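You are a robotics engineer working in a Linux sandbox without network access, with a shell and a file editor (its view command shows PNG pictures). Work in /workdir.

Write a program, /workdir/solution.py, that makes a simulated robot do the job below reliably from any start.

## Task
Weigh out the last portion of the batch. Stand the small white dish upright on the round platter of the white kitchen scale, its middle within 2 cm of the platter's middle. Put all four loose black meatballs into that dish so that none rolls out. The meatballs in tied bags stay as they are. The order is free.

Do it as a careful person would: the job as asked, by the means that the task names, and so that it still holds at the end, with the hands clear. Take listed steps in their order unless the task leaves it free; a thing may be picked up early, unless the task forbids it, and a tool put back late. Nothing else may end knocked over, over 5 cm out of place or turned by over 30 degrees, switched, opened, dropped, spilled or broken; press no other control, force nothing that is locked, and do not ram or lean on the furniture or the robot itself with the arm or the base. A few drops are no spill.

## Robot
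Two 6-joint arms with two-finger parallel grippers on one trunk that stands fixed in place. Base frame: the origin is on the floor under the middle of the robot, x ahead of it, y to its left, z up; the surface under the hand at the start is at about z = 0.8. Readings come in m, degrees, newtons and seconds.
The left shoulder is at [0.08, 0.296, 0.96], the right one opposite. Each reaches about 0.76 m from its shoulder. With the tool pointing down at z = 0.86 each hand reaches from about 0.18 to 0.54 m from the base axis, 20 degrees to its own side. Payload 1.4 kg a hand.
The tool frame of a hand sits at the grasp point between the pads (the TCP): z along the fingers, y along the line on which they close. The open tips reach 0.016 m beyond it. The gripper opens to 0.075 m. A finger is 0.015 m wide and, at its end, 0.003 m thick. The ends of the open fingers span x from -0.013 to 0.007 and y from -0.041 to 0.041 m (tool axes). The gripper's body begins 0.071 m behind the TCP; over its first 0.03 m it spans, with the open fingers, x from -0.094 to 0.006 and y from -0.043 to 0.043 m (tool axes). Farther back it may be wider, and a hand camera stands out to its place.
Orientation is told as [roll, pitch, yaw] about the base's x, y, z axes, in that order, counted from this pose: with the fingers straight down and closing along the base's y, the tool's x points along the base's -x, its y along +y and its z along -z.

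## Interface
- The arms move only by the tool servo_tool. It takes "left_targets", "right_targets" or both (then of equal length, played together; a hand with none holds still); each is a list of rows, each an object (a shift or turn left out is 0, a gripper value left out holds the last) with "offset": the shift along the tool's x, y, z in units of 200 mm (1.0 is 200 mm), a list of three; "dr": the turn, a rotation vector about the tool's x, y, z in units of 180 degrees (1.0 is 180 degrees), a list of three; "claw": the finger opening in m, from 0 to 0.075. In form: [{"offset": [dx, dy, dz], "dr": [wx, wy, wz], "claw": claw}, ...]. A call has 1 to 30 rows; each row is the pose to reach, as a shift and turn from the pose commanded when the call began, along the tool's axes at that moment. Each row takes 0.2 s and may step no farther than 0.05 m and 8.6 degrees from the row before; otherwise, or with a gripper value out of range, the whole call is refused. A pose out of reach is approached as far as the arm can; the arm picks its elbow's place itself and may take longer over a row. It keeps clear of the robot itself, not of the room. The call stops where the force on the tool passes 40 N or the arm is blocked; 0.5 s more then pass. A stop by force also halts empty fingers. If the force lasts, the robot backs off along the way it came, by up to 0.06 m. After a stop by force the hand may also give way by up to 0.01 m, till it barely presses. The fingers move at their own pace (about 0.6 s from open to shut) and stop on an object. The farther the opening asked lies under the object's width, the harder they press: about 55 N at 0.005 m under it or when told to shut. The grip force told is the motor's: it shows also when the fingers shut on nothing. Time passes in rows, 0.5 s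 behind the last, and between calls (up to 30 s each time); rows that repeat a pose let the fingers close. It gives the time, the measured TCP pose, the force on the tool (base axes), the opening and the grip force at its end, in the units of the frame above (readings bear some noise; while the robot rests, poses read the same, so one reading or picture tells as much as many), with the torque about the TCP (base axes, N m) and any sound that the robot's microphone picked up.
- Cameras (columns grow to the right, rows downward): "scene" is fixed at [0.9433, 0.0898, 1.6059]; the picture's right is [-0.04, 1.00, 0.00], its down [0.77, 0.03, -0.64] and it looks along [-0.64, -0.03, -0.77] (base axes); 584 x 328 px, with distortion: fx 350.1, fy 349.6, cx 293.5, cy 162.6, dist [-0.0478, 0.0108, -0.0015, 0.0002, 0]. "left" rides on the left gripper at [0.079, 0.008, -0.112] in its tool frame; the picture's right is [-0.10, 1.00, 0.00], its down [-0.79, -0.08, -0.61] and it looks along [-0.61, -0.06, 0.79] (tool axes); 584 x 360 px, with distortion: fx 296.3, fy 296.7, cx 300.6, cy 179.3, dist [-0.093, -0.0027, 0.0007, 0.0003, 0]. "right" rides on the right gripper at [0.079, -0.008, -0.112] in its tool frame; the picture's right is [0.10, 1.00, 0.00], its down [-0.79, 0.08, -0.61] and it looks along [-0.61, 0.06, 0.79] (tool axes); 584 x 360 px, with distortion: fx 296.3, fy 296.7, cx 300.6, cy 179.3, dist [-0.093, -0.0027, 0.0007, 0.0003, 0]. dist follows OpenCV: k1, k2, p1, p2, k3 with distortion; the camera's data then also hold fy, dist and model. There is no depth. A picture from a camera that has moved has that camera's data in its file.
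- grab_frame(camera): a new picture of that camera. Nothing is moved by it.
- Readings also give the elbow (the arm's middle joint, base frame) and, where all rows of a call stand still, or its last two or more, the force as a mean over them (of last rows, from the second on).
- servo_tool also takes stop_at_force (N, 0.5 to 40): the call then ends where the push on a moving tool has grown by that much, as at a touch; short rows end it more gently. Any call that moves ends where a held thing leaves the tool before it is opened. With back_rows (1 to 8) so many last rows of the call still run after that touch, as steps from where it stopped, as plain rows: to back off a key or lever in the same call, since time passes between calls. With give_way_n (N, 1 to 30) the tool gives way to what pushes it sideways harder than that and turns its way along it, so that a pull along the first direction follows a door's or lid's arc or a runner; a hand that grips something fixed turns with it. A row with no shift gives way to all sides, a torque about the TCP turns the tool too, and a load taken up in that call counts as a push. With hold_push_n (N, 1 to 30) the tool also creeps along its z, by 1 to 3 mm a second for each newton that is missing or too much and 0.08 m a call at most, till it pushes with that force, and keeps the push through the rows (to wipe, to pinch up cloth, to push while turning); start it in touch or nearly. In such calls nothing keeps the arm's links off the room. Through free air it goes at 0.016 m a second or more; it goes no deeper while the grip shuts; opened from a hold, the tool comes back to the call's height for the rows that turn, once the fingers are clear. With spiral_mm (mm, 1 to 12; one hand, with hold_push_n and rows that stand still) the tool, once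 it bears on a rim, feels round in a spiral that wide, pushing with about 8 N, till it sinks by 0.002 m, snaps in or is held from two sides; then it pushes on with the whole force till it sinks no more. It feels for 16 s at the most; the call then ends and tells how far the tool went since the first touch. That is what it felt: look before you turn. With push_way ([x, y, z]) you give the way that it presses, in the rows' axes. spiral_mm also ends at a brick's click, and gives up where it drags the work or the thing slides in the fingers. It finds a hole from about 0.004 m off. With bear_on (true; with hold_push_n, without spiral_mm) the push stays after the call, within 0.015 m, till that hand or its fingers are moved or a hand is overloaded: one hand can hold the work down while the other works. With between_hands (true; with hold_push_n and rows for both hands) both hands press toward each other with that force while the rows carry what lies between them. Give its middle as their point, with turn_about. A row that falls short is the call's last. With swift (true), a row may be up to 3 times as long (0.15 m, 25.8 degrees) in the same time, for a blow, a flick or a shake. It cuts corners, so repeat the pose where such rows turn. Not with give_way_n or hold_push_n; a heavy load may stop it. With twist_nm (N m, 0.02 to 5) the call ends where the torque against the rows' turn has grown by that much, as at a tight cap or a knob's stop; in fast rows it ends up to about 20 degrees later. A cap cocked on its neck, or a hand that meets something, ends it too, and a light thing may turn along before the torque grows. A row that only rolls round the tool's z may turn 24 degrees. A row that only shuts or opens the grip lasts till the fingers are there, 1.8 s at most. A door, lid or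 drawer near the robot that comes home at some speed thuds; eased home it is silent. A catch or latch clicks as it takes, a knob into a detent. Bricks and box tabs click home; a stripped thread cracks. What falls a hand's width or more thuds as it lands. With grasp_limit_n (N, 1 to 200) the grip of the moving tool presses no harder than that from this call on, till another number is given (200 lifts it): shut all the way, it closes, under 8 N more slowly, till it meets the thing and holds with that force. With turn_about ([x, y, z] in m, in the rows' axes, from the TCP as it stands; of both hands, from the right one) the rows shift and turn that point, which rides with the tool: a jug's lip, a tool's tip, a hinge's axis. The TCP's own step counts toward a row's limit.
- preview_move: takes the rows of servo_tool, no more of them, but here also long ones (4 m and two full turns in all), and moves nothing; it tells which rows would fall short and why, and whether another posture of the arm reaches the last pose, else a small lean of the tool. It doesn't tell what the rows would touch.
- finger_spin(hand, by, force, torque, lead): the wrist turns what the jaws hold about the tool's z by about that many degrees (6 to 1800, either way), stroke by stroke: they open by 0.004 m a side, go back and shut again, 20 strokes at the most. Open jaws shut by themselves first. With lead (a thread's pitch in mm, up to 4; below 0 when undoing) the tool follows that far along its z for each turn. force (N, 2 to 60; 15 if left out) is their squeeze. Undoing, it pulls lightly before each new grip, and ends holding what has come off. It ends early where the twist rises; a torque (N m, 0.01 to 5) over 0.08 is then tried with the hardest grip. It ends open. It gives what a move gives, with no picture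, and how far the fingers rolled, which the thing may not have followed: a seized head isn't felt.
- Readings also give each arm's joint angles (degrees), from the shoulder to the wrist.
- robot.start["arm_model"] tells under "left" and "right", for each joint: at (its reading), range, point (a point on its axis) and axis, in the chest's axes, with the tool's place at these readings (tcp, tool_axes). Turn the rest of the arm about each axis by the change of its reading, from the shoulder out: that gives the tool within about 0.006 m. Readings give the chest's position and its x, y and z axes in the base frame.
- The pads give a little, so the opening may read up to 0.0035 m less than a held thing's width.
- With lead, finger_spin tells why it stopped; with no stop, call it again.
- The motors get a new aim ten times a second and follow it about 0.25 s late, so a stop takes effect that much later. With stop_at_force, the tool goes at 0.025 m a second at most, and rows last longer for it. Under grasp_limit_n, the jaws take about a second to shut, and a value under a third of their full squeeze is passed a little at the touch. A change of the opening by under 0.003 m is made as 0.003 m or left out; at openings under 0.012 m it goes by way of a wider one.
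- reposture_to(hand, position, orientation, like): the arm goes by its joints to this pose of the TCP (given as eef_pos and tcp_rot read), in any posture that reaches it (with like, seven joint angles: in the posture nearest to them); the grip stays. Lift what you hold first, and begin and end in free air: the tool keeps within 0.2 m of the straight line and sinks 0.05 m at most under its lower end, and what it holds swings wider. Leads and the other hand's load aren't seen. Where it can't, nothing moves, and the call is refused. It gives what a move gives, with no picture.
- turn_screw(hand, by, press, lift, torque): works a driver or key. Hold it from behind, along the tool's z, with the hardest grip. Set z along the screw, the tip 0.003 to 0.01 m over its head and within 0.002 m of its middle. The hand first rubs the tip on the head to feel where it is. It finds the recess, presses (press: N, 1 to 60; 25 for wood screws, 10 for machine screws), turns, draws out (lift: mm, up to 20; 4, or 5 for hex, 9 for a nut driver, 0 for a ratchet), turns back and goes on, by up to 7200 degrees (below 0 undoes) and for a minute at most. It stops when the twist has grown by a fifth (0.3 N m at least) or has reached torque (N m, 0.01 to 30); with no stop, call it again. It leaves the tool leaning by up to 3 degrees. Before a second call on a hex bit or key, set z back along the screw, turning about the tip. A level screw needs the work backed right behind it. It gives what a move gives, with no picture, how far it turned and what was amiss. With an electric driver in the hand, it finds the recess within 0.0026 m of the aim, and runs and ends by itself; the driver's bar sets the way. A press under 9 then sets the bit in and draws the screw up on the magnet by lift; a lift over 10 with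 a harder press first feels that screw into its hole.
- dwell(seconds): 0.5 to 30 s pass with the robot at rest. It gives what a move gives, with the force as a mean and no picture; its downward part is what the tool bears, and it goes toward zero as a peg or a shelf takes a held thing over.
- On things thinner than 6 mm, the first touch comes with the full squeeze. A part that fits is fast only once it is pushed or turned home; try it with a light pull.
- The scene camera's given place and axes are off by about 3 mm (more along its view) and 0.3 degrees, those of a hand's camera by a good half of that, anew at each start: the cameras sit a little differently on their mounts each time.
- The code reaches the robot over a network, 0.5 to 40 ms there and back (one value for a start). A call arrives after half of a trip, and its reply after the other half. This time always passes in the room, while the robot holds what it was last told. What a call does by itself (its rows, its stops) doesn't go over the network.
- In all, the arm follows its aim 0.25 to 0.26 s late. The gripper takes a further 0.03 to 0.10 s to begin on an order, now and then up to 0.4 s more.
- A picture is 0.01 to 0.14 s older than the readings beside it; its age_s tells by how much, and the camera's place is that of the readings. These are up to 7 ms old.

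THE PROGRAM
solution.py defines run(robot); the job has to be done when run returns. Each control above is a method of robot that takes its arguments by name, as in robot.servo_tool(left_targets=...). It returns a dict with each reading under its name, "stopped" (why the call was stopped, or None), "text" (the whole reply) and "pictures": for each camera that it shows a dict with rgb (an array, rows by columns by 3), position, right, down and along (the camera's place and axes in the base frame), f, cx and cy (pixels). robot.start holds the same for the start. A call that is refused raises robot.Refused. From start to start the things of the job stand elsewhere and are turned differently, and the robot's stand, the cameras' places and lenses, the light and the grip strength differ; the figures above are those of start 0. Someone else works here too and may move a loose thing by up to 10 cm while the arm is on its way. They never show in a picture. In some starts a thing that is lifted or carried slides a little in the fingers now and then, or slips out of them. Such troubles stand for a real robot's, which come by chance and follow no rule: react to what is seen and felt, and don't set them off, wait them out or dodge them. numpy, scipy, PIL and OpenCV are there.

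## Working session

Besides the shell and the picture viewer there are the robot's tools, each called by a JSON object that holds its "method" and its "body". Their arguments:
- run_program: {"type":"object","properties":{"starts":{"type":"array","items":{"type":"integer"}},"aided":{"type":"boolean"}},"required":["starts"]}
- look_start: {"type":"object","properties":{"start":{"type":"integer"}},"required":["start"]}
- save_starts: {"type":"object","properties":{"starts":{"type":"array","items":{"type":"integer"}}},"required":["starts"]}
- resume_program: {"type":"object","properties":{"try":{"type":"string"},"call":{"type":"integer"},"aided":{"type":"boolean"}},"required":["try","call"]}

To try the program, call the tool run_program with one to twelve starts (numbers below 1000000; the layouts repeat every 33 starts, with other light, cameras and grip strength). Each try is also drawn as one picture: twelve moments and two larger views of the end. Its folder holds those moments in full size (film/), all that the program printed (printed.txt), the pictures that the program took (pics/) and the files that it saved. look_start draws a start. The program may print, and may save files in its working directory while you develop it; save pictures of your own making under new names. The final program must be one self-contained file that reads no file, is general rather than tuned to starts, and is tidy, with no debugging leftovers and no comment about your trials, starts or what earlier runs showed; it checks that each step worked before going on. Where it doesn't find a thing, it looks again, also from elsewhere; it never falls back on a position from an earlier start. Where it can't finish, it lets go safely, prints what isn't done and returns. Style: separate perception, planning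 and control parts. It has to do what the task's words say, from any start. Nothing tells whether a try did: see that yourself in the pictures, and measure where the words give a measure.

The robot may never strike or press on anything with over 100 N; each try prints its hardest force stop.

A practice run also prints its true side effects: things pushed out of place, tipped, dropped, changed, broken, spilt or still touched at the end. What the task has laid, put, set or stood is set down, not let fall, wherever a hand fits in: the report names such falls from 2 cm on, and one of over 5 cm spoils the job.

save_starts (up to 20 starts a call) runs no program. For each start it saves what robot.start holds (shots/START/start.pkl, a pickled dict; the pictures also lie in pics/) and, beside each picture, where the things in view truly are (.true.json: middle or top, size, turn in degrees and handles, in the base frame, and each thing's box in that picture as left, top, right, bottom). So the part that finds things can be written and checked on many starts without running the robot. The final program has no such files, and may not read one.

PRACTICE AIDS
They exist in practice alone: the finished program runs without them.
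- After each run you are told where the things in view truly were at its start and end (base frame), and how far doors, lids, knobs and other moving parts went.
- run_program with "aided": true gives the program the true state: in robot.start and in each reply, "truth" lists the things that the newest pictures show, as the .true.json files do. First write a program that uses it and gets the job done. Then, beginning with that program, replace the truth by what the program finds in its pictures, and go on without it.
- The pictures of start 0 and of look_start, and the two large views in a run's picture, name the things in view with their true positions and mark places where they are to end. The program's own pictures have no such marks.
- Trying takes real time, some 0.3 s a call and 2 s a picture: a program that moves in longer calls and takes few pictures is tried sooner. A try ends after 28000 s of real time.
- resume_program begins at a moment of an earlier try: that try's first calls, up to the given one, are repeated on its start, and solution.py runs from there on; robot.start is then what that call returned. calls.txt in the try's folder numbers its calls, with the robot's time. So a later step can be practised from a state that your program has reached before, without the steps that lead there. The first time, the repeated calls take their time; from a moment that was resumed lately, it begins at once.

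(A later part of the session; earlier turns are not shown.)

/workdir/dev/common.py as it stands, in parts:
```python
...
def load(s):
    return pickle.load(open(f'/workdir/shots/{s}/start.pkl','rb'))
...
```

{"method": "run_program", "body": {"starts": [4010,4011,4012,4013,4014,4015,4016,4017,4018,4019,4020,4021]}}

```text
start 4010: the program ran to its end; ended at 293 s after 227 calls; force stops 0; side effects: none; picture: runs/121_start4010/film.png
truly, at the start (base frame, m): dip dish middle [0.39, 0.253, 0.815], turned -49.0 degrees; scale platter middle [0.465, -0.08, 0.834], turned -90.0 degrees; black meatball middle [0.546, 0.17, 0.814], turned -14.0 degrees; black meatball middle [0.575, 0.115, 0.814], turned -173.0 degrees; black meatball middle [0.539, 0.229, 0.814], turned 145.0 degrees; black meatball middle [0.588, 0.226, 0.815], turned -56.0 degrees; light key middle [0.349, -0.136, 0.828], slid to -0.0 (shut 0.0, open 0.001); tare key middle [0.349, -0.114, 0.828], slid to -0.0 (shut 0.0, open 0.001); power key middle [0.349, -0.092, 0.828], slid to -0.0 (shut 0.0, open 0.001); kitchen scale middle [0.43, -0.08, 0.816], turned -90.0 degrees; tied meatball bag middle [0.662, -0.267, 0.839], turned -90.0 degrees; zip bag of flour middle [0.543, -0.53, 0.828], turned -76.0 degrees; zip bag of flour middle [0.551, -0.536, 0.82], turned -83.0 degrees; zip bag of flour middle [0.559, -0.542, 0.812], turned -93.0 degrees; pack of plastic bags middle [0.669, -0.413, 0.811], turned -92.0 degrees; zip bag of flour middle [0.567, -0.546, 0.804], turned -86.0 degrees
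truly, at the end (base frame, m): dip dish middle [0.463, -0.082, 0.853], turned -152.0 degrees; scale platter middle [0.465, -0.08, 0.834], turned -90.0 degrees; black meatball middle [0.454, -0.095, 0.86], turned 43.0 degrees; black meatball middle [0.481, -0.094, 0.859], turned -144.0 degrees; black meatball middle [0.481, -0.069, 0.86], turned 156.0 degrees; black meatball middle [0.455, -0.068, 0.859], turned -101.0 degrees; power key middle [0.349, -0.092, 0.828], slid to -0.0 (shut 0.0, open 0.001); kitchen scale middle [0.43, -0.08, 0.816], turned -90.0 degrees; tare key middle [0.349, -0.114, 0.828], slid to -0.0 (shut 0.0, open 0.001); light key middle [0.349, -0.136, 0.828], slid to -0.0 (shut 0.0, open 0.001); zip bag of flour middle [0.543, -0.53, 0.828], turned -76.0 degrees; zip bag of flour middle [0.551, -0.536, 0.82], turned -83.0 degrees; zip bag of flour middle [0.559, -0.542, 0.812], turned -93.0 degrees; zip bag of flour middle [0.567, -0.546, 0.804], turned -86.0 degrees; steel tray middle [0.659, 0.18, 0.824], turned -93.0 degrees; pack of plastic bags middle [0.669, -0.413, 0.811], turned -92.0 degrees
truly, parts that move: light key slides from 0 (shut) to 1 (open) mm: -0 at the start, -0 to -0 on the way, -0 at the end; tare key slides from 0 (shut) to 1 (open) mm: -0 at the start, -0 to -0 on the way, -0 at the end; power key slides from 0 (shut) to 1 (open) mm: -0 at the start, -0 to -0 on the way, -0 at the end
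Setback: the hand did not arrive.
Done: the dish stands on the platter with all the meatballs in it.

start 4011: the program ran to its end; ended at 328 s after 254 calls; force stops 0; side effects: none; picture: runs/121_start4011/film.png
truly, at the start (base frame, m): dip dish middle [0.354, 0.196, 0.815], turned -33.0 degrees; scale platter middle [0.515, -0.08, 0.834], turned -90.0 degrees; black meatball middle [0.596, 0.17, 0.814], turned -14.0 degrees; black meatball middle [0.625, 0.115, 0.814], turned -173.0 degrees; black meatball middle [0.589, 0.229, 0.814], turned 145.0 degrees; black meatball middle [0.638, 0.226, 0.815], turned -56.0 degrees; light key middle [0.399, -0.136, 0.828], slid to -0.0 (shut 0.0, open 0.001); tare key middle [0.399, -0.114, 0.828], slid to -0.0 (shut 0.0, open 0.001); power key middle [0.399, -0.092, 0.828], slid to -0.0 (shut 0.0, open 0.001); kitchen scale middle [0.48, -0.08, 0.816], turned -90.0 degrees; zip bag of flour middle [0.593, -0.53, 0.828], turned -76.0 degrees; zip bag of flour middle [0.601, -0.536, 0.82], turned -83.0 degrees; tied meatball bag middle [0.712, -0.267, 0.839], turned -90.0 degrees; zip bag of flour middle [0.609, -0.542, 0.812], turned -93.0 degrees; zip bag of flour middle [0.617, -0.546, 0.804], turned -86.0 degrees; pack of plastic bags middle [0.719, -0.413, 0.811], turned -92.0 degrees
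truly, at the end (base frame, m): dip dish middle [0.52, -0.087, 0.853], turned -128.0 degrees; scale platter middle [0.515, -0.081, 0.834], turned -90.0 degrees; black meatball middle [0.504, -0.089, 0.86], turned -10.0 degrees; black meatball middle [0.542, -0.088, 0.86], turned -110.0 degrees; black meatball middle [0.525, -0.07, 0.86], turned 82.0 degrees; black meatball middle [0.522, -0.108, 0.859], turned -127.0 degrees; power key middle [0.399, -0.092, 0.828], slid to -0.0 (shut 0.0, open 0.001); tare key middle [0.399, -0.114, 0.828], slid to -0.0 (shut 0.0, open 0.001); kitchen scale middle [0.48, -0.08, 0.816], turned -90.0 degrees; light key middle [0.399, -0.136, 0.828], slid to -0.0 (shut 0.0, open 0.001); zip bag of flour middle [0.593, -0.53, 0.828], turned -76.0 degrees; zip bag of flour middle [0.601, -0.536, 0.82], turned -83.0 degrees; steel tray middle [0.709, 0.18, 0.824], turned -93.0 degrees; zip bag of flour middle [0.609, -0.542, 0.812], turned -93.0 degrees; zip bag of flour middle [0.617, -0.546, 0.804], turned -86.0 degrees
truly, parts that move: light key slides from 0 (shut) to 1 (open) mm: -0 at the start, -0 to -0 on the way, -0 at the end; tare key slides from 0 (shut) to 1 (open) mm: -0 at the start, -0 to -0 on the way, -0 at the end; power key slides from 0 (shut) to 1 (open) mm: -0 at the start, -0 to -0 on the way, -0 at the end
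Done: the dish stands on the platter with all the meatballs in it.

start 4012: the program ran to its end; ended at 305 s after 234 calls; force stops 0; side effects: none; picture: runs/121_start4012/film.png
truly, at the start (base frame, m): dip dish middle [0.33, 0.088, 0.815], turned -37.0 degrees; scale platter middle [0.515, -0.08, 0.834], turned -90.0 degrees; black meatball middle [0.596, 0.17, 0.814], turned -14.0 degrees; black meatball middle [0.625, 0.115, 0.814], turned -173.0 degrees; black meatball middle [0.589, 0.229, 0.814], turned 145.0 degrees; black meatball middle [0.638, 0.226, 0.815], turned -56.0 degrees; light key middle [0.399, -0.136, 0.828], slid to -0.0 (shut 0.0, open 0.001); tare key middle [0.399, -0.114, 0.828], slid to -0.0 (shut 0.0, open 0.001); power key middle [0.399, -0.092, 0.828], slid to -0.0 (shut 0.0, open 0.001); kitchen scale middle [0.48, -0.08, 0.816], turned -90.0 degrees; zip bag of flour middle [0.593, -0.53, 0.828], turned -76.0 degrees; zip bag of flour middle [0.601, -0.536, 0.82], turned -83.0 degrees; tied meatball bag middle [0.712, -0.267, 0.839], turned -90.0 degrees; zip bag of flour middle [0.609, -0.542, 0.812], turned -93.0 degrees; zip bag of flour middle [0.617, -0.546, 0.804], turned -86.0 degrees; pack of plastic bags middle [0.719, -0.413, 0.811], turned -92.0 degrees
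truly, at the end (base frame, m): dip dish middle [0.518, -0.082, 0.853], turned 48.0 degrees; scale platter middle [0.515, -0.08, 0.834], turned -90.0 degrees; black meatball middle [0.532, -0.096, 0.859], turned -43.0 degrees; black meatball middle [0.532, -0.069, 0.858], turned 132.0 degrees; black meatball middle [0.503, -0.097, 0.86], turned 29.0 degrees; black meatball middle [0.507, -0.072, 0.859], turned -74.0 degrees; power key middle [0.399, -0.092, 0.828], slid to -0.0 (shut 0.0, open 0.001); kitchen scale middle [0.48, -0.08, 0.816], turned -90.0 degrees; tare key middle [0.399, -0.114, 0.828], slid to -0.0 (shut 0.0, open 0.001); light key middle [0.399, -0.136, 0.828], slid to -0.0 (shut 0.0, open 0.001); zip bag of flour middle [0.593, -0.53, 0.828], turned -76.0 degrees; zip bag of flour middle [0.601, -0.536, 0.82], turned -83.0 degrees; steel tray middle [0.709, 0.18, 0.824], turned -93.0 degrees; zip bag of flour middle [0.609, -0.542, 0.812], turned -93.0 degrees; zip bag of flour middle [0.617, -0.546, 0.804], turned -86.0 degrees
truly, parts that move: light key slides from 0 (shut) to 1 (open) mm: -0 at the start, -0 to -0 on the way, -0 at the end; tare key slides from 0 (shut) to 1 (open) mm: -0 at the start, -0 to -0 on the way, -0 at the end; power key slides from 0 (shut) to 1 (open) mm: -0 at the start, -0 to -0 on the way, -0 at the end
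Done: the dish stands on the platter with all the meatballs in it.

start 4013: the program ran to its end; ended at 314 s after 235 calls; force stops 0; side effects: none; picture: runs/121_start4013/film.png
truly, at the start (base frame, m): dip dish middle [0.432, 0.148, 0.815], turned 145.0 degrees; scale platter middle [0.515, -0.08, 0.834], turned -90.0 degrees; black meatball middle [0.596, 0.17, 0.814], turned -14.0 degrees; black meatball middle [0.625, 0.115, 0.814], turned -173.0 degrees; black meatball middle [0.589, 0.229, 0.814], turned 145.0 degrees; black meatball middle [0.638, 0.226, 0.815], turned -56.0 degrees; light key middle [0.399, -0.136, 0.828], slid to -0.0 (shut 0.0, open 0.001); tare key middle [0.399, -0.114, 0.828], slid to -0.0 (shut 0.0, open 0.001); power key middle [0.399, -0.092, 0.828], slid to -0.0 (shut 0.0, open 0.001); kitchen scale middle [0.48, -0.08, 0.816], turned -90.0 degrees; zip bag of flour middle [0.593, -0.53, 0.828], turned -76.0 degrees; zip bag of flour middle [0.601, -0.536, 0.82], turned -83.0 degrees; tied meatball bag middle [0.712, -0.267, 0.839], turned -90.0 degrees; zip bag of flour middle [0.609, -0.542, 0.812], turned -93.0 degrees; zip bag of flour middle [0.617, -0.546, 0.804], turned -86.0 degrees; pack of plastic bags middle [0.719, -0.413, 0.811], turned -92.0 degrees
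truly, at the end (base frame, m): dip dish middle [0.514, -0.085, 0.853], turned 30.0 degrees; scale platter middle [0.515, -0.08, 0.834], turned -90.0 degrees; black meatball middle [0.511, -0.104, 0.859], turned -84.0 degrees; black meatball middle [0.518, -0.072, 0.857], turned -145.0 degrees; black meatball middle [0.535, -0.092, 0.859], turned 88.0 degrees; black meatball middle [0.494, -0.084, 0.859], turned -41.0 degrees; power key middle [0.399, -0.092, 0.828], slid to -0.0 (shut 0.0, open 0.001); tare key middle [0.399, -0.114, 0.828], slid to -0.0 (shut 0.0, open 0.001); kitchen scale middle [0.48, -0.08, 0.816], turned -90.0 degrees; light key middle [0.399, -0.136, 0.828], slid to -0.0 (shut 0.0, open 0.001); zip bag of flour middle [0.593, -0.53, 0.828], turned -76.0 degrees; zip bag of flour middle [0.601, -0.536, 0.82], turned -83.0 degrees; zip bag of flour middle [0.609, -0.542, 0.812], turned -93.0 degrees; steel tray middle [0.709, 0.18, 0.824], turned -93.0 degrees; zip bag of flour middle [0.617, -0.546, 0.804], turned -86.0 degrees
truly, parts that move: light key slides from 0 (shut) to 1 (open) mm: -0 at the start, -0 to -0 on the way, -0 at the end; tare key slides from 0 (shut) to 1 (open) mm: -0 at the start, -0 to -0 on the way, -0 at the end; power key slides from 0 (shut) to 1 (open) mm: -0 at the start, -0 to -0 on the way, -0 at the end
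Done: the dish stands on the platter with all the meatballs in it.

start 4014: the program ran to its end; ended at 283 s after 222 calls; force stops 0; side effects: none; picture: runs/121_start4014/film.png
truly, at the start (base frame, m): dip dish middle [0.41, 0.15, 0.815], turned 68.0 degrees; scale platter middle [0.465, -0.08, 0.834], turned -90.0 degrees; black meatball middle [0.546, 0.17, 0.814], turned -14.0 degrees; black meatball middle [0.575, 0.115, 0.814], turned -173.0 degrees; black meatball middle [0.539, 0.229, 0.814], turned 145.0 degrees; black meatball middle [0.588, 0.226, 0.815], turned -56.0 degrees; light key middle [0.349, -0.136, 0.828], slid to -0.0 (shut 0.0, open 0.001); tare key middle [0.349, -0.114, 0.828], slid to -0.0 (shut 0.0, open 0.001); power key middle [0.349, -0.092, 0.828], slid to -0.0 (shut 0.0, open 0.001); kitchen scale middle [0.43, -0.08, 0.816], turned -90.0 degrees; tied meatball bag middle [0.662, -0.267, 0.839], turned -90.0 degrees; zip bag of flour middle [0.543, -0.53, 0.828], turned -76.0 degrees; zip bag of flour middle [0.551, -0.536, 0.82], turned -83.0 degrees; zip bag of flour middle [0.559, -0.542, 0.812], turned -93.0 degrees; pack of plastic bags middle [0.669, -0.413, 0.811], turned -92.0 degrees; zip bag of flour middle [0.567, -0.546, 0.804], turned -86.0 degrees
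truly, at the end (base frame, m): dip dish middle [0.465, -0.081, 0.853], turned -6.0 degrees; scale platter middle [0.465, -0.08, 0.834], turned -90.0 degrees; black meatball middle [0.45, -0.094, 0.859], turned -131.0 degrees; black meatball middle [0.479, -0.094, 0.859], turned -131.0 degrees; black meatball middle [0.477, -0.067, 0.859], turned 156.0 degrees; black meatball middle [0.453, -0.068, 0.859], turned -78.0 degrees; power key middle [0.349, -0.092, 0.828], slid to -0.0 (shut 0.0, open 0.001); kitchen scale middle [0.43, -0.08, 0.816], turned -90.0 degrees; tare key middle [0.349, -0.114, 0.828], slid to -0.0 (shut 0.0, open 0.001); light key middle [0.349, -0.136, 0.828], slid to -0.0 (shut 0.0, open 0.001); zip bag of flour middle [0.543, -0.53, 0.828], turned -76.0 degrees; zip bag of flour middle [0.551, -0.536, 0.82], turned -83.0 degrees; steel tray middle [0.659, 0.18, 0.824], turned -93.0 degrees; zip bag of flour middle [0.559, -0.542, 0.812], turned -93.0 degrees; zip bag of flour middle [0.567, -0.546, 0.804], turned -86.0 degrees; pack of plastic bags middle [0.669, -0.413, 0.811], turned -92.0 degrees
truly, parts that move: light key slides from 0 (shut) to 1 (open) mm: -0 at the start, -0 to -0 on the way, -0 at the end; tare key slides from 0 (shut) to 1 (open) mm: -0 at the start, -0 to -0 on the way, -0 at the end; power key slides from 0 (shut) to 1 (open) mm: -0 at the start, -0 to -0 on the way, -0 at the end
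Setback: the dish is not where it was.
Done: the dish stands on the platter with all the meatballs in it.

start 4015: the program ran to its end; ended at 329 s after 264 calls; force stops 0; side effects: none; picture: runs/121_start4015/film.png
truly, at the start (base frame, m): dip dish middle [0.351, 0.189, 0.815], turned 18.0 degrees; scale platter middle [0.465, -0.08, 0.834], turned -90.0 degrees; black meatball middle [0.546, 0.17, 0.814], turned -14.0 degrees; black meatball middle [0.575, 0.115, 0.814], turned -173.0 degrees; black meatball middle [0.539, 0.229, 0.814], turned 145.0 degrees; black meatball middle [0.588, 0.226, 0.815], turned -56.0 degrees; light key middle [0.349, -0.136, 0.828], slid to -0.0 (shut 0.0, open 0.001); tare key middle [0.349, -0.114, 0.828], slid to -0.0 (shut 0.0, open 0.001); power key middle [0.349, -0.092, 0.828], slid to -0.0 (shut 0.0, open 0.001); kitchen scale middle [0.43, -0.08, 0.816], turned -90.0 degrees; tied meatball bag middle [0.662, -0.267, 0.839], turned -90.0 degrees; zip bag of flour middle [0.543, -0.53, 0.828], turned -76.0 degrees; zip bag of flour middle [0.551, -0.536, 0.82], turned -83.0 degrees; zip bag of flour middle [0.559, -0.542, 0.812], turned -93.0 degrees; pack of plastic bags middle [0.669, -0.413, 0.811], turned -92.0 degrees; zip bag of flour middle [0.567, -0.546, 0.804], turned -86.0 degrees
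truly, at the end (base frame, m): dip dish middle [0.464, -0.081, 0.853], turned -70.0 degrees; scale platter middle [0.465, -0.08, 0.834], turned -90.0 degrees; black meatball middle [0.45, -0.097, 0.859], turned -129.0 degrees; black meatball middle [0.48, -0.095, 0.859], turned -167.0 degrees; black meatball middle [0.483, -0.071, 0.859], turned 24.0 degrees; black meatball middle [0.451, -0.072, 0.859], turned -44.0 degrees; power key middle [0.349, -0.092, 0.828], slid to -0.0 (shut 0.0, open 0.001); kitchen scale middle [0.43, -0.08, 0.816], turned -90.0 degrees; light key middle [0.349, -0.136, 0.828], slid to -0.0 (shut 0.0, open 0.001); tare key middle [0.349, -0.114, 0.828], slid to -0.0 (shut 0.0, open 0.001); zip bag of flour middle [0.543, -0.53, 0.828], turned -76.0 degrees; zip bag of flour middle [0.551, -0.536, 0.82], turned -83.0 degrees; steel tray middle [0.659, 0.18, 0.824], turned -93.0 degrees; zip bag of flour middle [0.559, -0.542, 0.812], turned -93.0 degrees; zip bag of flour middle [0.567, -0.546, 0.804], turned -86.0 degrees; pack of plastic bags middle [0.669, -0.413, 0.811], turned -92.0 degrees
truly, parts that move: light key slides from 0 (shut) to 1 (open) mm: -0 at the start, -0 to -0 on the way, -0 at the end; tare key slides from 0 (shut) to 1 (open) mm: -0 at the start, -0 to -0 on the way, -0 at the end; power key slides from 0 (shut) to 1 (open) mm: -0 at the start, -0 to -0 on the way, -0 at the end
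Done: the dish stands on the platter with all the meatballs in it.

start 4016: the program ran to its end; ended at 312 s after 246 calls; force stops 0; side effects: none; picture: runs/121_start4016/film.png
truly, at the start (base frame, m): dip dish middle [0.334, 0.161, 0.815], turned 60.0 degrees; scale platter middle [0.465, -0.08, 0.834], turned -90.0 degrees; black meatball middle [0.546, 0.17, 0.814], turned -14.0 degrees; black meatball middle [0.575, 0.115, 0.814], turned -173.0 degrees; black meatball middle [0.539, 0.229, 0.814], turned 145.0 degrees; black meatball middle [0.588, 0.226, 0.815], turned -56.0 degrees; power key middle [0.349, -0.092, 0.828], slid to -0.0 (shut 0.0, open 0.001); tare key middle [0.349, -0.114, 0.828], slid to -0.0 (shut 0.0, open 0.001); light key middle [0.349, -0.136, 0.828], slid to -0.0 (shut 0.0, open 0.001); kitchen scale middle [0.43, -0.08, 0.816], turned -90.0 degrees; steel tray middle [0.659, 0.18, 0.825], turned -93.0 degrees
truly, at the end (base frame, m): dip dish middle [0.469, -0.084, 0.853], turned 104.0 degrees; scale platter middle [0.465, -0.08, 0.834], turned -90.0 degrees; black meatball middle [0.467, -0.105, 0.86], turned -94.0 degrees; black meatball middle [0.488, -0.086, 0.859], turned -145.0 degrees; black meatball middle [0.474, -0.066, 0.859], turned 36.0 degrees; black meatball middle [0.451, -0.084, 0.859], turned -42.0 degrees; power key middle [0.349, -0.092, 0.828], slid to -0.0 (shut 0.0, open 0.001); kitchen scale middle [0.43, -0.08, 0.816], turned -90.0 degrees; light key middle [0.349, -0.136, 0.828], slid to -0.0 (shut 0.0, open 0.001); tare key middle [0.349, -0.114, 0.828], slid to -0.0 (shut 0.0, open 0.001); zip bag of flour middle [0.543, -0.53, 0.828], turned -76.0 degrees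; zip bag of flour middle [0.551, -0.536, 0.82], turned -83.0 degrees; steel tray middle [0.659, 0.18, 0.824], turned -93.0 degrees; zip bag of flour middle [0.559, -0.542, 0.812], turned -93.0 degrees; zip bag of flour middle [0.567, -0.546, 0.804], turned -86.0 degrees; pack of plastic bags middle [0.669, -0.413, 0.811], turned -92.0 degrees
truly, parts that move: power key slides from 0 (shut) to 1 (open) mm: -0 at the start, -0 to -0 on the way, -0 at the end; tare key slides from 0 (shut) to 1 (open) mm: -0 at the start, -0 to -0 on the way, -0 at the end; light key slides from 0 (shut) to 1 (open) mm: -0 at the start, -0 to -0 on the way, -0 at the end
Setback: the dish is not where it was.
Done: the dish stands on the platter with all the meatballs in it.

start 4017: the program ran to its end; ended at 312 s after 237 calls; force stops 0; side effects: none; picture: runs/121_start4017/film.png
truly, at the start (base frame, m): dip dish middle [0.353, 0.19, 0.815], turned 47.0 degrees; scale platter middle [0.465, -0.08, 0.834], turned -90.0 degrees; black meatball middle [0.546, 0.17, 0.814], turned -14.0 degrees; black meatball middle [0.575, 0.115, 0.814], turned -173.0 degrees; black meatball middle [0.539, 0.229, 0.814], turned 145.0 degrees; black meatball middle [0.588, 0.226, 0.815], turned -56.0 degrees; power key middle [0.349, -0.092, 0.828], slid to -0.0 (shut 0.0, open 0.001); tare key middle [0.349, -0.114, 0.828], slid to -0.0 (shut 0.0, open 0.001); light key middle [0.349, -0.136, 0.828], slid to -0.0 (shut 0.0, open 0.001); kitchen scale middle [0.43, -0.08, 0.816], turned -90.0 degrees; steel tray middle [0.659, 0.18, 0.825], turned -93.0 degrees
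truly, at the end (base frame, m): dip dish middle [0.468, -0.084, 0.853], turned -43.0 degrees; scale platter middle [0.465, -0.08, 0.834], turned -90.0 degrees; black meatball middle [0.489, -0.087, 0.86], turned -50.0 degrees; black meatball middle [0.467, -0.102, 0.857], turned -81.0 degrees; black meatball middle [0.448, -0.083, 0.86], turned 138.0 degrees; black meatball middle [0.47, -0.063, 0.859], turned -131.0 degrees; power key middle [0.349, -0.092, 0.828], slid to -0.0 (shut 0.0, open 0.001); kitchen scale middle [0.43, -0.08, 0.816], turned -90.0 degrees; light key middle [0.349, -0.136, 0.828], slid to -0.0 (shut 0.0, open 0.001); tare key middle [0.349, -0.114, 0.828], slid to -0.0 (shut 0.0, open 0.001); zip bag of flour middle [0.543, -0.53, 0.828], turned -76.0 degrees; zip bag of flour middle [0.551, -0.536, 0.82], turned -83.0 degrees; zip bag of flour middle [0.559, -0.542, 0.812], turned -93.0 degrees; steel tray middle [0.659, 0.18, 0.824], turned -93.0 degrees; zip bag of flour middle [0.567, -0.546, 0.804], turned -86.0 degrees; pack of plastic bags middle [0.669, -0.413, 0.811], turned -92.0 degrees
truly, parts that move: power key slides from 0 (shut) to 1 (open) mm: -0 at the start, -0 to -0 on the way, -0 at the end; tare key slides from 0 (shut) to 1 (open) mm: -0 at the start, -0 to -0 on the way, -0 at the end; light key slides from 0 (shut) to 1 (open) mm: -0 at the start, -0 to -0 on the way, -0 at the end
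Done: the dish stands on the platter with all the meatballs in it.

start 4018: the program ran to its end; ended at 331 s after 255 calls; force stops 0; side effects: none; picture: runs/121_start4018/film.png
truly, at the start (base frame, m): dip dish middle [0.471, 0.198, 0.815], turned -85.0 degrees; scale platter middle [0.565, -0.08, 0.834], turned -90.0 degrees; black meatball middle [0.646, 0.17, 0.814], turned -14.0 degrees; black meatball middle [0.675, 0.115, 0.814], turned -173.0 degrees; black meatball middle [0.639, 0.229, 0.814], turned 145.0 degrees; black meatball middle [0.688, 0.226, 0.815], turned -56.0 degrees; light key middle [0.449, -0.136, 0.828], slid to -0.0 (shut 0.0, open 0.001); tare key middle [0.449, -0.114, 0.828], slid to -0.0 (shut 0.0, open 0.001); power key middle [0.449, -0.092, 0.828], slid to -0.0 (shut 0.0, open 0.001); kitchen scale middle [0.53, -0.08, 0.816], turned -90.0 degrees; zip bag of flour middle [0.643, -0.53, 0.828], turned -76.0 degrees; zip bag of flour middle [0.651, -0.536, 0.82], turned -83.0 degrees; zip bag of flour middle [0.659, -0.542, 0.812], turned -93.0 degrees; zip bag of flour middle [0.667, -0.546, 0.804], turned -86.0 degrees; tied meatball bag middle [0.762, -0.267, 0.839], turned -90.0 degrees; pack of plastic bags middle [0.769, -0.413, 0.811], turned -92.0 degrees
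truly, at the end (base frame, m): dip dish middle [0.562, -0.084, 0.853], turned 172.0 degrees; scale platter middle [0.565, -0.08, 0.834], turned -90.0 degrees; black meatball middle [0.567, -0.103, 0.859], turned -76.0 degrees; black meatball middle [0.574, -0.073, 0.857], turned -118.0 degrees; black meatball middle [0.547, -0.067, 0.86], turned 50.0 degrees; black meatball middle [0.543, -0.093, 0.859], turned -32.0 degrees; power key middle [0.449, -0.092, 0.828], slid to -0.0 (shut 0.0, open 0.001); tare key middle [0.449, -0.114, 0.828], slid to -0.0 (shut 0.0, open 0.001); kitchen scale middle [0.53, -0.08, 0.816], turned -90.0 degrees; light key middle [0.449, -0.136, 0.828], slid to -0.0 (shut 0.0, open 0.001); zip bag of flour middle [0.643, -0.53, 0.828], turned -76.0 degrees; zip bag of flour middle [0.651, -0.536, 0.82], turned -83.0 degrees
truly, parts that move: light key slides from 0 (shut) to 1 (open) mm: -0 at the start, -0 to -0 on the way, -0 at the end; tare key slides from 0 (shut) to 1 (open) mm: -0 at the start, -0 to -0 on the way, -0 at the end; power key slides from 0 (shut) to 1 (open) mm: -0 at the start, -0 to -0 on the way, -0 at the end
Setback: the dish is not where it was.
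Done: the dish stands on the platter with all the meatballs in it.

start 4019: the program ran to its end; ended at 328 s after 270 calls; force stops 0; side effects: none; picture: runs/121_start4019/film.png
truly, at the start (base frame, m): dip dish middle [0.275, 0.204, 0.815], turned 10.0 degrees; scale platter middle [0.465, -0.03, 0.834], turned -90.0 degrees; black meatball middle [0.546, 0.22, 0.814], turned -14.0 degrees; black meatball middle [0.575, 0.165, 0.814], turned -173.0 degrees; black meatball middle [0.539, 0.279, 0.814], turned 145.0 degrees; black meatball middle [0.588, 0.276, 0.815], turned -56.0 degrees; light key middle [0.349, -0.086, 0.828], slid to -0.0 (shut 0.0, open 0.001); zip bag of flour middle [0.543, -0.48, 0.828], turned -76.0 degrees; tare key middle [0.349, -0.064, 0.828], slid to -0.0 (shut 0.0, open 0.001); zip bag of flour middle [0.551, -0.486, 0.82], turned -83.0 degrees; zip bag of flour middle [0.559, -0.492, 0.812], turned -93.0 degrees; power key middle [0.349, -0.042, 0.828], slid to -0.0 (shut 0.0, open 0.001); zip bag of flour middle [0.567, -0.496, 0.804], turned -86.0 degrees; kitchen scale middle [0.43, -0.03, 0.816], turned -90.0 degrees; tied meatball bag middle [0.662, -0.217, 0.839], turned -90.0 degrees; pack of plastic bags middle [0.669, -0.363, 0.811], turned -92.0 degrees
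truly, at the end (base frame, m): dip dish middle [0.468, -0.033, 0.853], turned -38.0 degrees; scale platter middle [0.465, -0.03, 0.834], turned -90.0 degrees; black meatball middle [0.473, -0.051, 0.859], turned -80.0 degrees; black meatball middle [0.486, -0.026, 0.857], turned -154.0 degrees; black meatball middle [0.458, -0.017, 0.858], turned 66.0 degrees; black meatball middle [0.448, -0.042, 0.86], turned -29.0 degrees; power key middle [0.349, -0.042, 0.828], slid to -0.0 (shut 0.0, open 0.001); kitchen scale middle [0.43, -0.03, 0.816], turned -90.0 degrees; tare key middle [0.349, -0.064, 0.828], slid to -0.0 (shut 0.0, open 0.001); light key middle [0.349, -0.086, 0.828], slid to -0.0 (shut 0.0, open 0.001); zip bag of flour middle [0.543, -0.48, 0.828], turned -76.0 degrees; zip bag of flour middle [0.551, -0.486, 0.82], turned -83.0 degrees; zip bag of flour middle [0.559, -0.492, 0.812], turned -93.0 degrees; zip bag of flour middle [0.567, -0.496, 0.804], turned -86.0 degrees; steel tray middle [0.659, 0.23, 0.824], turned -93.0 degrees; pack of plastic bags middle [0.669, -0.363, 0.811], turned -92.0 degrees
truly, parts that move: light key slides from 0 (shut) to 1 (open) mm: -0 at the start, -0 to -0 on the way, -0 at the end; tare key slides from 0 (shut) to 1 (open) mm: -0 at the start, -0 to -0 on the way, -0 at the end; power key slides from 0 (shut) to 1 (open) mm: -0 at the start, -0 to -0 on the way, -0 at the end
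A meatball is propped up on another.
Done: the dish stands on the platter with all the meatballs in it.

start 4020: the program ran to its end; ended at 288 s after 225 calls; force stops 0; side effects: none; picture: runs/121_start4020/film.png
truly, at the start (base frame, m): dip dish middle [0.334, 0.098, 0.815], turned -27.0 degrees; scale platter middle [0.465, -0.08, 0.834], turned -90.0 degrees; black meatball middle [0.546, 0.17, 0.814], turned -14.0 degrees; black meatball middle [0.575, 0.115, 0.814], turned -173.0 degrees; black meatball middle [0.539, 0.229, 0.814], turned 145.0 degrees; black meatball middle [0.588, 0.226, 0.815], turned -56.0 degrees; light key middle [0.349, -0.136, 0.828], slid to -0.0 (shut 0.0, open 0.001); tare key middle [0.349, -0.114, 0.828], slid to -0.0 (shut 0.0, open 0.001); power key middle [0.349, -0.092, 0.828], slid to -0.0 (shut 0.0, open 0.001); kitchen scale middle [0.43, -0.08, 0.816], turned -90.0 degrees; tied meatball bag middle [0.662, -0.267, 0.839], turned -90.0 degrees; zip bag of flour middle [0.543, -0.53, 0.828], turned -76.0 degrees; zip bag of flour middle [0.551, -0.536, 0.82], turned -83.0 degrees; zip bag of flour middle [0.559, -0.542, 0.812], turned -93.0 degrees; pack of plastic bags middle [0.669, -0.413, 0.811], turned -92.0 degrees; zip bag of flour middle [0.567, -0.546, 0.804], turned -86.0 degrees
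truly, at the end (base frame, m): dip dish middle [0.465, -0.085, 0.853], turned 33.0 degrees; scale platter middle [0.465, -0.08, 0.834], turned -90.0 degrees; black meatball middle [0.473, -0.103, 0.859], turned -39.0 degrees; black meatball middle [0.449, -0.092, 0.857], turned -100.0 degrees; black meatball middle [0.459, -0.064, 0.86], turned 82.0 degrees; black meatball middle [0.48, -0.076, 0.859], turned -5.0 degrees; power key middle [0.349, -0.092, 0.828], slid to -0.0 (shut 0.0, open 0.001); kitchen scale middle [0.43, -0.08, 0.816], turned -90.0 degrees; tare key middle [0.349, -0.114, 0.828], slid to -0.0 (shut 0.0, open 0.001); light key middle [0.349, -0.136, 0.828], slid to -0.0 (shut 0.0, open 0.001); zip bag of flour middle [0.543, -0.53, 0.828], turned -76.0 degrees; zip bag of flour middle [0.551, -0.536, 0.82], turned -83.0 degrees; zip bag of flour middle [0.559, -0.542, 0.812], turned -93.0 degrees; steel tray middle [0.659, 0.18, 0.824], turned -93.0 degrees; zip bag of flour middle [0.567, -0.546, 0.804], turned -86.0 degrees; pack of plastic bags middle [0.669, -0.413, 0.811], turned -92.0 degrees
truly, parts that move: light key slides from 0 (shut) to 1 (open) mm: -0 at the start, -0 to -0 on the way, -0 at the end; tare key slides from 0 (shut) to 1 (open) mm: -0 at the start, -0 to -0 on the way, -0 at the end; power key slides from 0 (shut) to 1 (open) mm: -0 at the start, -0 to -0 on the way, -0 at the end
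Done: the dish stands on the platter with all the meatballs in it.

start 4021: the program ran to its end; ended at 313 s after 245 calls; force stops 0; side effects: none; picture: runs/121_start4021/film.png
truly, at the start (base frame, m): dip dish middle [0.274, 0.129, 0.815], turned -72.0 degrees; scale platter middle [0.465, -0.03, 0.834], turned -90.0 degrees; black meatball middle [0.546, 0.22, 0.814], turned -14.0 degrees; black meatball middle [0.575, 0.165, 0.814], turned -173.0 degrees; black meatball middle [0.539, 0.279, 0.814], turned 145.0 degrees; black meatball middle [0.588, 0.276, 0.815], turned -56.0 degrees; light key middle [0.349, -0.086, 0.828], slid to -0.0 (shut 0.0, open 0.001); zip bag of flour middle [0.543, -0.48, 0.828], turned -76.0 degrees; tare key middle [0.349, -0.064, 0.828], slid to -0.0 (shut 0.0, open 0.001); zip bag of flour middle [0.551, -0.486, 0.82], turned -83.0 degrees; zip bag of flour middle [0.559, -0.492, 0.812], turned -93.0 degrees; power key middle [0.349, -0.042, 0.828], slid to -0.0 (shut 0.0, open 0.001); zip bag of flour middle [0.567, -0.496, 0.804], turned -86.0 degrees; kitchen scale middle [0.43, -0.03, 0.816], turned -90.0 degrees; tied meatball bag middle [0.662, -0.217, 0.839], turned -90.0 degrees; pack of plastic bags middle [0.669, -0.363, 0.811], turned -92.0 degrees
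truly, at the end (base frame, m): dip dish middle [0.462, -0.032, 0.853], turned -33.0 degrees; scale platter middle [0.465, -0.03, 0.834], turned -90.0 degrees; black meatball middle [0.455, -0.05, 0.859], turned -126.0 degrees; black meatball middle [0.483, -0.039, 0.859], turned -118.0 degrees; black meatball middle [0.472, -0.016, 0.859], turned 39.0 degrees; black meatball middle [0.445, -0.026, 0.86], turned -52.0 degrees; power key middle [0.349, -0.042, 0.828], slid to -0.0 (shut 0.0, open 0.001); kitchen scale middle [0.43, -0.03, 0.816], turned -90.0 degrees; tare key middle [0.349, -0.064, 0.828], slid to -0.0 (shut 0.0, open 0.001); light key middle [0.349, -0.086, 0.828], slid to -0.0 (shut 0.0, open 0.001); zip bag of flour middle [0.543, -0.48, 0.828], turned -76.0 degrees; zip bag of flour middle [0.551, -0.486, 0.82], turned -83.0 degrees; zip bag of flour middle [0.559, -0.492, 0.812], turned -93.0 degrees; zip bag of flour middle [0.567, -0.496, 0.804], turned -86.0 degrees; steel tray middle [0.659, 0.23, 0.824], turned -93.0 degrees; pack of plastic bags middle [0.669, -0.363, 0.811], turned -92.0 degrees
truly, parts that move: light key slides from 0 (shut) to 1 (open) mm: -0 at the start, -0 to -0 on the way, -0 at the end; tare key slides from 0 (shut) to 1 (open) mm: -0 at the start, -0 to -0 on the way, -0 at the end; power key slides from 0 (shut) to 1 (open) mm: -0 at the start, -0 to -0 on the way, -0 at the end
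Done: the dish stands on the platter with all the meatballs in it.
```

View /workdir/runs/121_start4010/film.png

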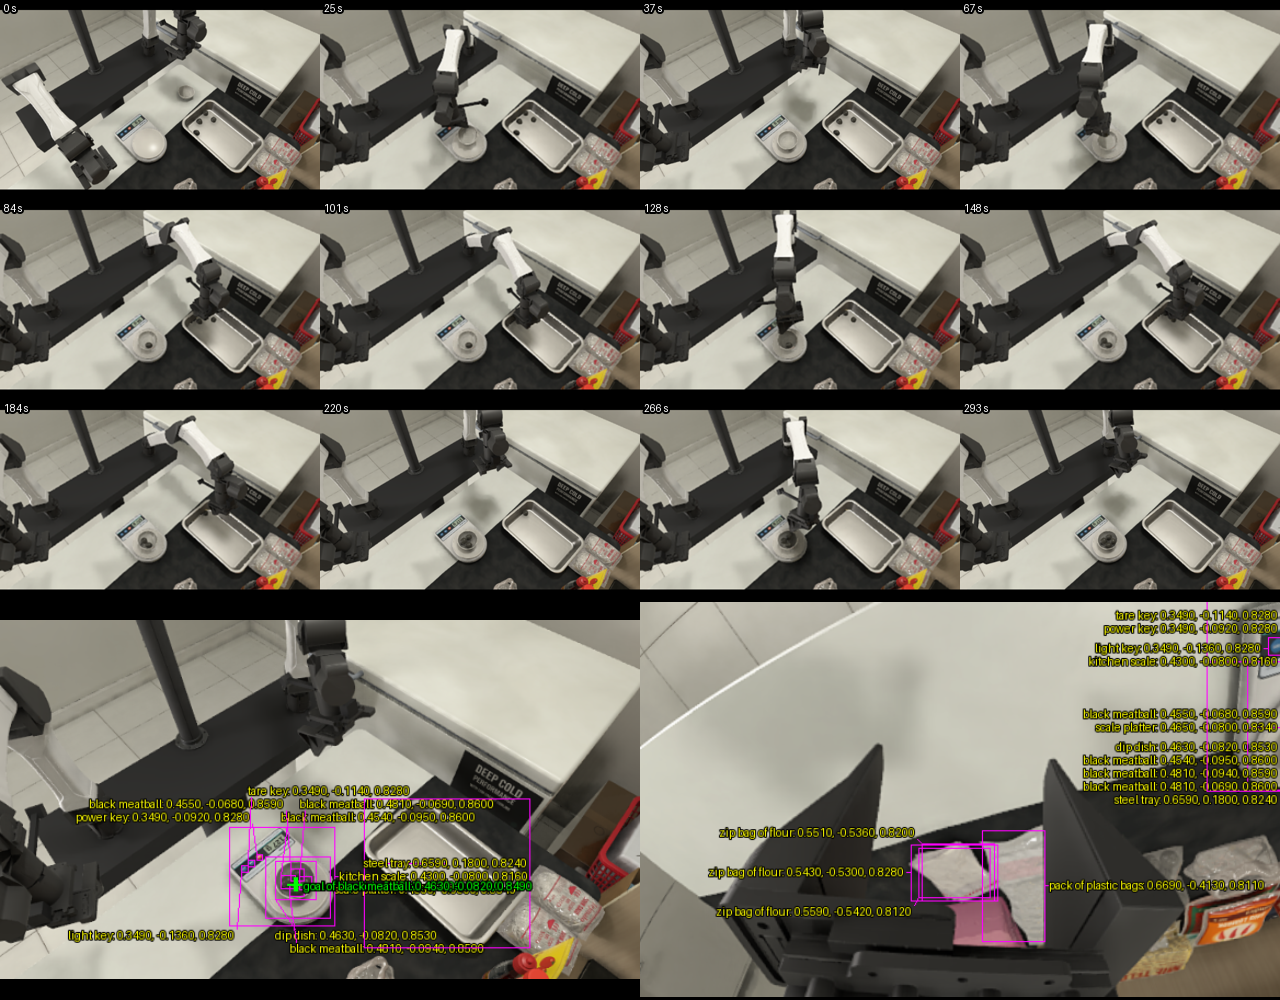

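View /workdir/runs/121_start4019/film.png

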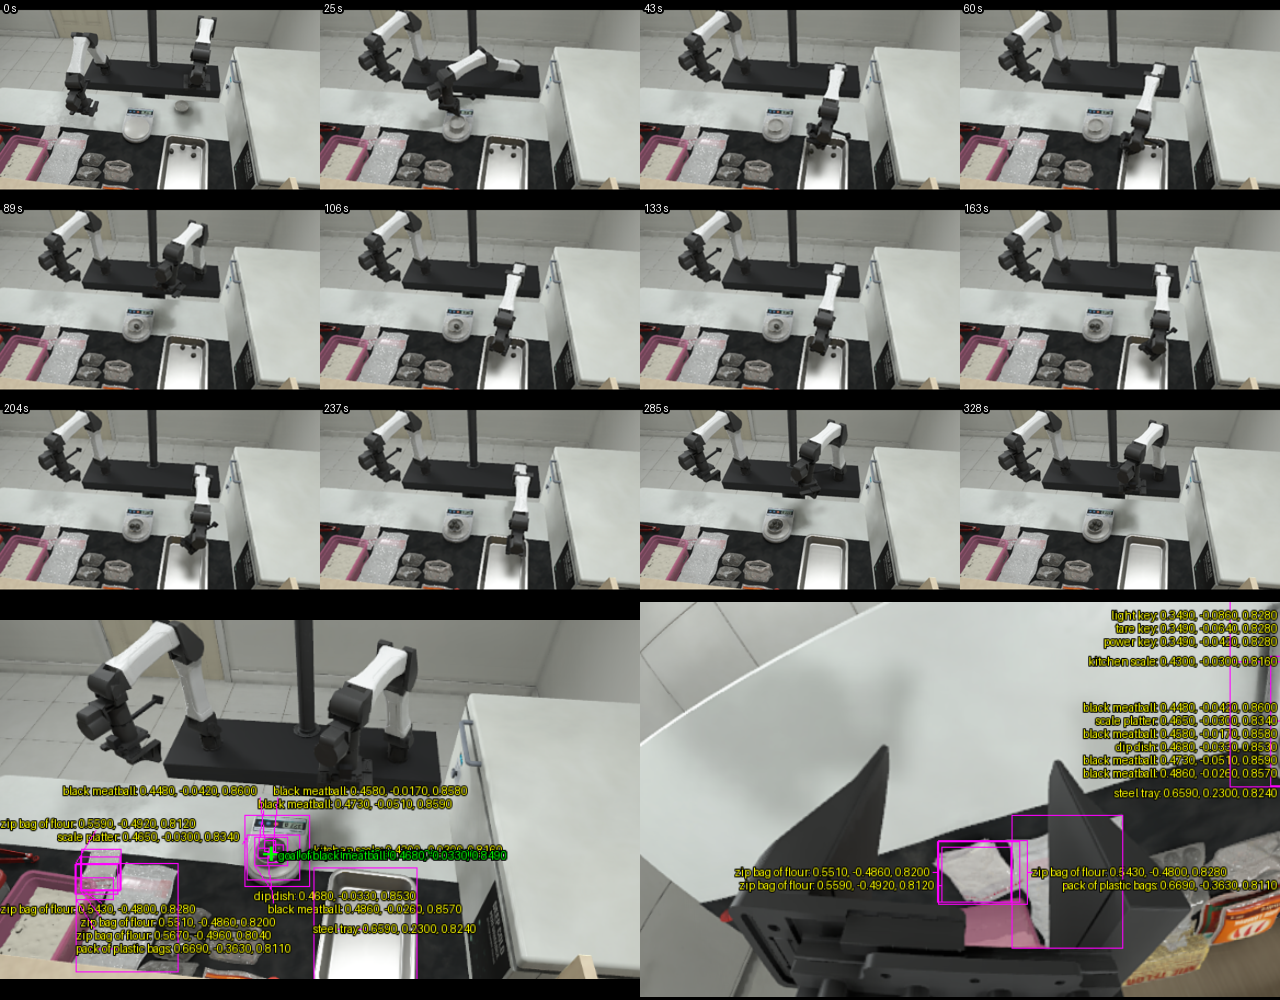

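```bash
cd /workdir; ls runs/121_start4010 runs/121_start4010/pics | head -30; ls runs/121_start4010/pics | wc -l; awk '{printf "%s %s %s | ", $1,$2,$4}' runs/121_start4010/calls.txt | fold -w 220; head -3 runs/121_start4010/calls.txt
```

```text
runs/121_start4010:
calls.txt
film
film.png
pics
printed.txt
solution.py

runs/121_start4010/pics:
000_left.json
000_left.png
000_right.json
000_right.png
000_scene.json
000_scene.png
003_scene.json
003_scene.png
004_left.json
004_left.png
008_left.json
008_left.png
011_left.json
011_left.png
018_left.json
018_left.png
021_left.json
021_left.png
032_scene.json
032_scene.png
033_left.json
88
1 2.8 servo_tool | 2 4.7 servo_tool | 3 4.7 grab_frame | 4 6.2 grab_frame | 5 7.9 servo_tool | 6 9.8 servo_tool | 7 9.8 grab_frame | 8 11.2 servo_tool | 9 12.9 servo_tool | 10 12.9 grab_frame | 11 14.3 servo_tool | 12 15
.4 servo_tool | 13 17.7 servo_tool | 14 18.9 dwell | 15 20.4 servo_tool | 16 20.4 grab_frame | 17 25.3 servo_tool | 18 25.3 grab_frame | 19 26.4 servo_tool | 20 27.7 servo_tool | 21 28.6 servo_tool | 22 29.8 servo_tool |
 23 30.7 servo_tool | 24 32.8 servo_tool | 25 36.1 servo_tool | 26 37.2 servo_tool | 27 37.2 grab_frame | 28 37.7 grab_frame | 29 41.2 servo_tool | 30 44.0 servo_tool | 31 44.0 grab_frame | 32 46.9 servo_tool | 33 49.0 s
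ervo_tool | 34 49.0 grab_frame | 35 50.6 servo_tool | 36 51.8 servo_tool | 37 52.7 servo_tool | 38 53.4 servo_tool | 39 54.6 servo_tool | 40 55.6 dwell | 41 57.9 servo_tool | 42 66.7 servo_tool | 43 66.7 grab_frame | 44 
69.0 servo_tool | 45 69.0 grab_frame | 46 70.3 servo_tool | 47 71.4 servo_tool | 48 72.3 servo_tool | 49 74.6 servo_tool | 50 77.6 servo_tool | 51 78.5 servo_tool | 52 78.5 grab_frame | 53 78.5 grab_frame | 54 80.0 servo
_tool | 55 82.5 servo_tool | 56 82.5 grab_frame | 57 84.0 servo_tool | 58 85.7 servo_tool | 59 85.7 grab_frame | 60 87.2 servo_tool | 61 88.3 servo_tool | 62 89.3 servo_tool | 63 90.0 servo_tool | 64 90.7 servo_tool | 65
 91.7 dwell | 66 92.6 servo_tool | 67 93.8 servo_tool | 68 95.0 servo_tool | 69 96.0 dwell | 70 97.0 servo_tool | 71 98.2 servo_tool | 72 98.9 servo_tool | 73 99.9 dwell | 74 100.9 dwell | 75 101.9 dwell | 76 102.7 servo
_tool | 77 103.4 servo_tool | 78 104.6 servo_tool | 79 105.6 dwell | 80 106.6 dwell | 81 107.6 dwell | 82 108.6 dwell | 83 109.6 dwell | 84 110.6 dwell | 85 111.6 dwell | 86 112.3 servo_tool | 87 113.6 servo_tool | 88 11
4.8 servo_tool | 89 115.8 dwell | 90 116.8 dwell | 91 117.8 dwell | 92 118.8 dwell | 93 120.9 servo_tool | 94 121.9 dwell | 95 127.6 servo_tool | 96 127.6 grab_frame | 97 129.9 servo_tool | 98 129.9 grab_frame | 99 131.2
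 servo_tool | 100 132.3 servo_tool | 101 133.3 dwell | 102 134.2 servo_tool | 103 136.6 servo_tool | 104 139.5 servo_tool | 105 140.6 servo_tool | 106 140.6 grab_frame | 107 140.7 grab_frame | 108 142.3 servo_tool | 109 
145.2 servo_tool | 110 145.2 grab_frame | 111 146.8 servo_tool | 112 148.5 servo_tool | 113 148.5 grab_frame | 114 150.0 servo_tool | 115 151.1 servo_tool | 116 152.0 servo_tool | 117 152.7 servo_tool | 118 153.9 servo_t
ool | 119 154.9 dwell | 120 155.8 servo_tool | 121 157.1 servo_tool | 122 158.3 servo_tool | 123 159.3 dwell | 124 160.0 servo_tool | 125 160.7 servo_tool | 126 161.4 servo_tool | 127 162.4 dwell | 128 163.4 dwell | 129 
164.4 dwell | 130 165.4 dwell | 131 166.4 dwell | 132 167.4 dwell | 133 168.4 dwell | 134 169.3 servo_tool | 135 170.6 servo_tool | 136 171.8 servo_tool | 137 172.8 dwell | 138 173.8 dwell | 139 174.8 dwell | 140 175.8 d
well | 141 176.8 dwell | 142 177.8 dwell | 143 178.8 dwell | 144 179.5 servo_tool | 145 180.2 servo_tool | 146 181.9 servo_tool | 147 184.1 servo_tool | 148 191.9 servo_tool | 149 191.9 grab_frame | 150 194.0 servo_tool 
| 151 194.0 grab_frame | 152 195.5 servo_tool | 153 196.6 servo_tool | 154 197.3 servo_tool | 155 199.6 servo_tool | 156 202.4 servo_tool | 157 203.3 servo_tool | 158 203.3 grab_frame | 159 203.3 grab_frame | 160 205.3 s
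ervo_tool | 161 207.8 servo_tool | 162 207.8 grab_frame | 163 209.9 servo_tool | 164 211.8 servo_tool | 165 211.8 grab_frame | 166 213.8 servo_tool | 167 216.6 servo_tool | 168 219.1 servo_tool | 169 220.0 servo_tool | 1
70 220.0 grab_frame | 171 220.1 grab_frame | 172 222.1 servo_tool | 173 224.6 servo_tool | 174 224.7 grab_frame | 175 226.3 servo_tool | 176 228.0 servo_tool | 177 228.0 grab_frame | 178 229.5 servo_tool | 179 230.7 serv
o_tool | 180 231.6 servo_tool | 181 232.8 servo_tool | 182 233.5 servo_tool | 183 234.5 dwell | 184 235.4 servo_tool | 185 236.6 servo_tool | 186 237.9 servo_tool | 187 238.9 dwell | 188 239.8 servo_tool | 189 240.5 serv
o_tool | 190 241.7 servo_tool | 191 242.7 dwell | 192 243.6 servo_tool | 193 244.8 servo_tool | 194 246.1 servo_tool | 195 247.1 dwell | 196 248.1 dwell | 197 249.1 dwell | 198 250.1 dwell | 199 251.1 dwell | 200 252.1 d
well | 201 253.1 dwell | 202 253.8 servo_tool | 203 254.5 servo_tool | 204 255.2 servo_tool | 205 257.1 servo_tool | 206 258.1 dwell | 207 266.0 servo_tool | 208 266.0 grab_frame | 209 268.3 servo_tool | 210 268.4 grab_f
rame | 211 269.6 servo_tool | 212 270.8 servo_tool | 213 271.7 servo_tool | 214 274.1 servo_tool | 215 276.8 servo_tool | 216 278.2 servo_tool | 217 278.2 grab_frame | 218 278.3 grab_frame | 219 282.7 servo_tool | 220 28
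2.7 grab_frame | 221 286.2 servo_tool | 222 286.2 grab_frame | 223 289.6 servo_tool | 224 289.6 grab_frame | 225 293.4 servo_tool | 226 293.4 grab_frame | 227 293.5 grab_frame | 1 2.8 s servo_tool
2 4.7 s servo_tool
3 4.7 s grab_frame
```

```bash
cd /workdir; ls runs/121_start4010/pics | grep png | tr '\n' ' '; echo; ls runs/121_start4010/film; python3 - <<'P'
import json,glob,numpy as np
for f in sorted(glob.glob('runs/121_start4010/pics/*_left.json'))[-16:]:
    d=json.load(open(f)); print(f[-14:],{k:np.round(v,3).tolist() for k,v in d.items() if k in('position','along','time','age_s')})
print(d.keys())
P
```

```text
000_left.png 000_right.png 000_scene.png 003_scene.png 004_left.png 008_left.png 011_left.png 018_left.png 021_left.png 032_scene.png 033_left.png 037_left.png 040_left.png 052_left.png 054_left.png 063_scene.png 064_left.png 067_left.png 071_left.png 115_left.png 117_left.png 126_scene.png 127_left.png 130_left.png 134_left.png 174_left.png 177_left.png 184_scene.png 185_left.png 188_left.png 191_left.png 197_scene.png 198_left.png 201_left.png 204_left.png 238_left.png 240_left.png 247_scene.png 248_left.png 250_left.png 252_left.png 254_left.png 257_scene.png 258_left.png 
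00_0s.png
01_25s.png
02_37s.png
03_67s.png
04_84s.png
05_101s.png
06_128s.png
07_148s.png
08_184s.png
09_220s.png
10_266s.png
11_293s.png
/134_left.json {'position': [0.476, 0.252, 0.936], 'along': [0.764, -0.166, -0.624], 'age_s': 0.035}
/174_left.json {'position': [0.396, 0.061, 1.011], 'along': [0.4, -0.752, -0.523], 'age_s': 0.039}
/177_left.json {'position': [0.396, 0.051, 0.979], 'along': [0.408, -0.754, -0.515], 'age_s': 0.018}
/185_left.json {'position': [0.268, 0.207, 1.124], 'along': [0.628, -0.365, -0.688], 'age_s': 0.042}
/188_left.json {'position': [0.442, 0.234, 0.996], 'along': [0.691, -0.042, -0.722], 'age_s': 0.017}
/191_left.json {'position': [0.437, 0.236, 0.972], 'along': [0.653, -0.024, -0.757], 'age_s': 0.042}
/198_left.json {'position': [0.27, 0.208, 1.124], 'along': [0.626, -0.368, -0.687], 'age_s': 0.042}
/201_left.json {'position': [0.438, 0.233, 0.995], 'along': [0.696, -0.047, -0.717], 'age_s': 0.044}
/204_left.json {'position': [0.446, 0.237, 0.955], 'along': [0.672, -0.042, -0.739], 'age_s': 0.033}
/238_left.json {'position': [0.372, -0.005, 1.024], 'along': [0.741, -0.267, -0.616], 'age_s': 0.019}
/240_left.json {'position': [0.374, -0.016, 0.991], 'along': [0.744, -0.265, -0.613], 'age_s': 0.028}
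/248_left.json {'position': [0.269, 0.205, 1.125], 'along': [0.626, -0.365, -0.689], 'age_s': 0.021}
/250_left.json {'position': [0.479, 0.062, 1.018], 'along': [-0.164, -0.844, -0.511], 'age_s': 0.047}
/252_left.json {'position': [0.368, 0.029, 1.013], 'along': [0.603, -0.652, -0.46], 'age_s': 0.039}
/254_left.json {'position': [0.328, -0.084, 1.016], 'along': [0.862, 0.135, -0.488], 'age_s': 0.037}
/258_left.json {'position': [0.233, 0.144, 1.113], 'along': [0.779, 0.015, -0.627], 'age_s': 0.039}
dict_keys(['position', 'right', 'down', 'along', 'f', 'cx', 'cy', 'fy', 'dist', 'model', 'age_s'])
```

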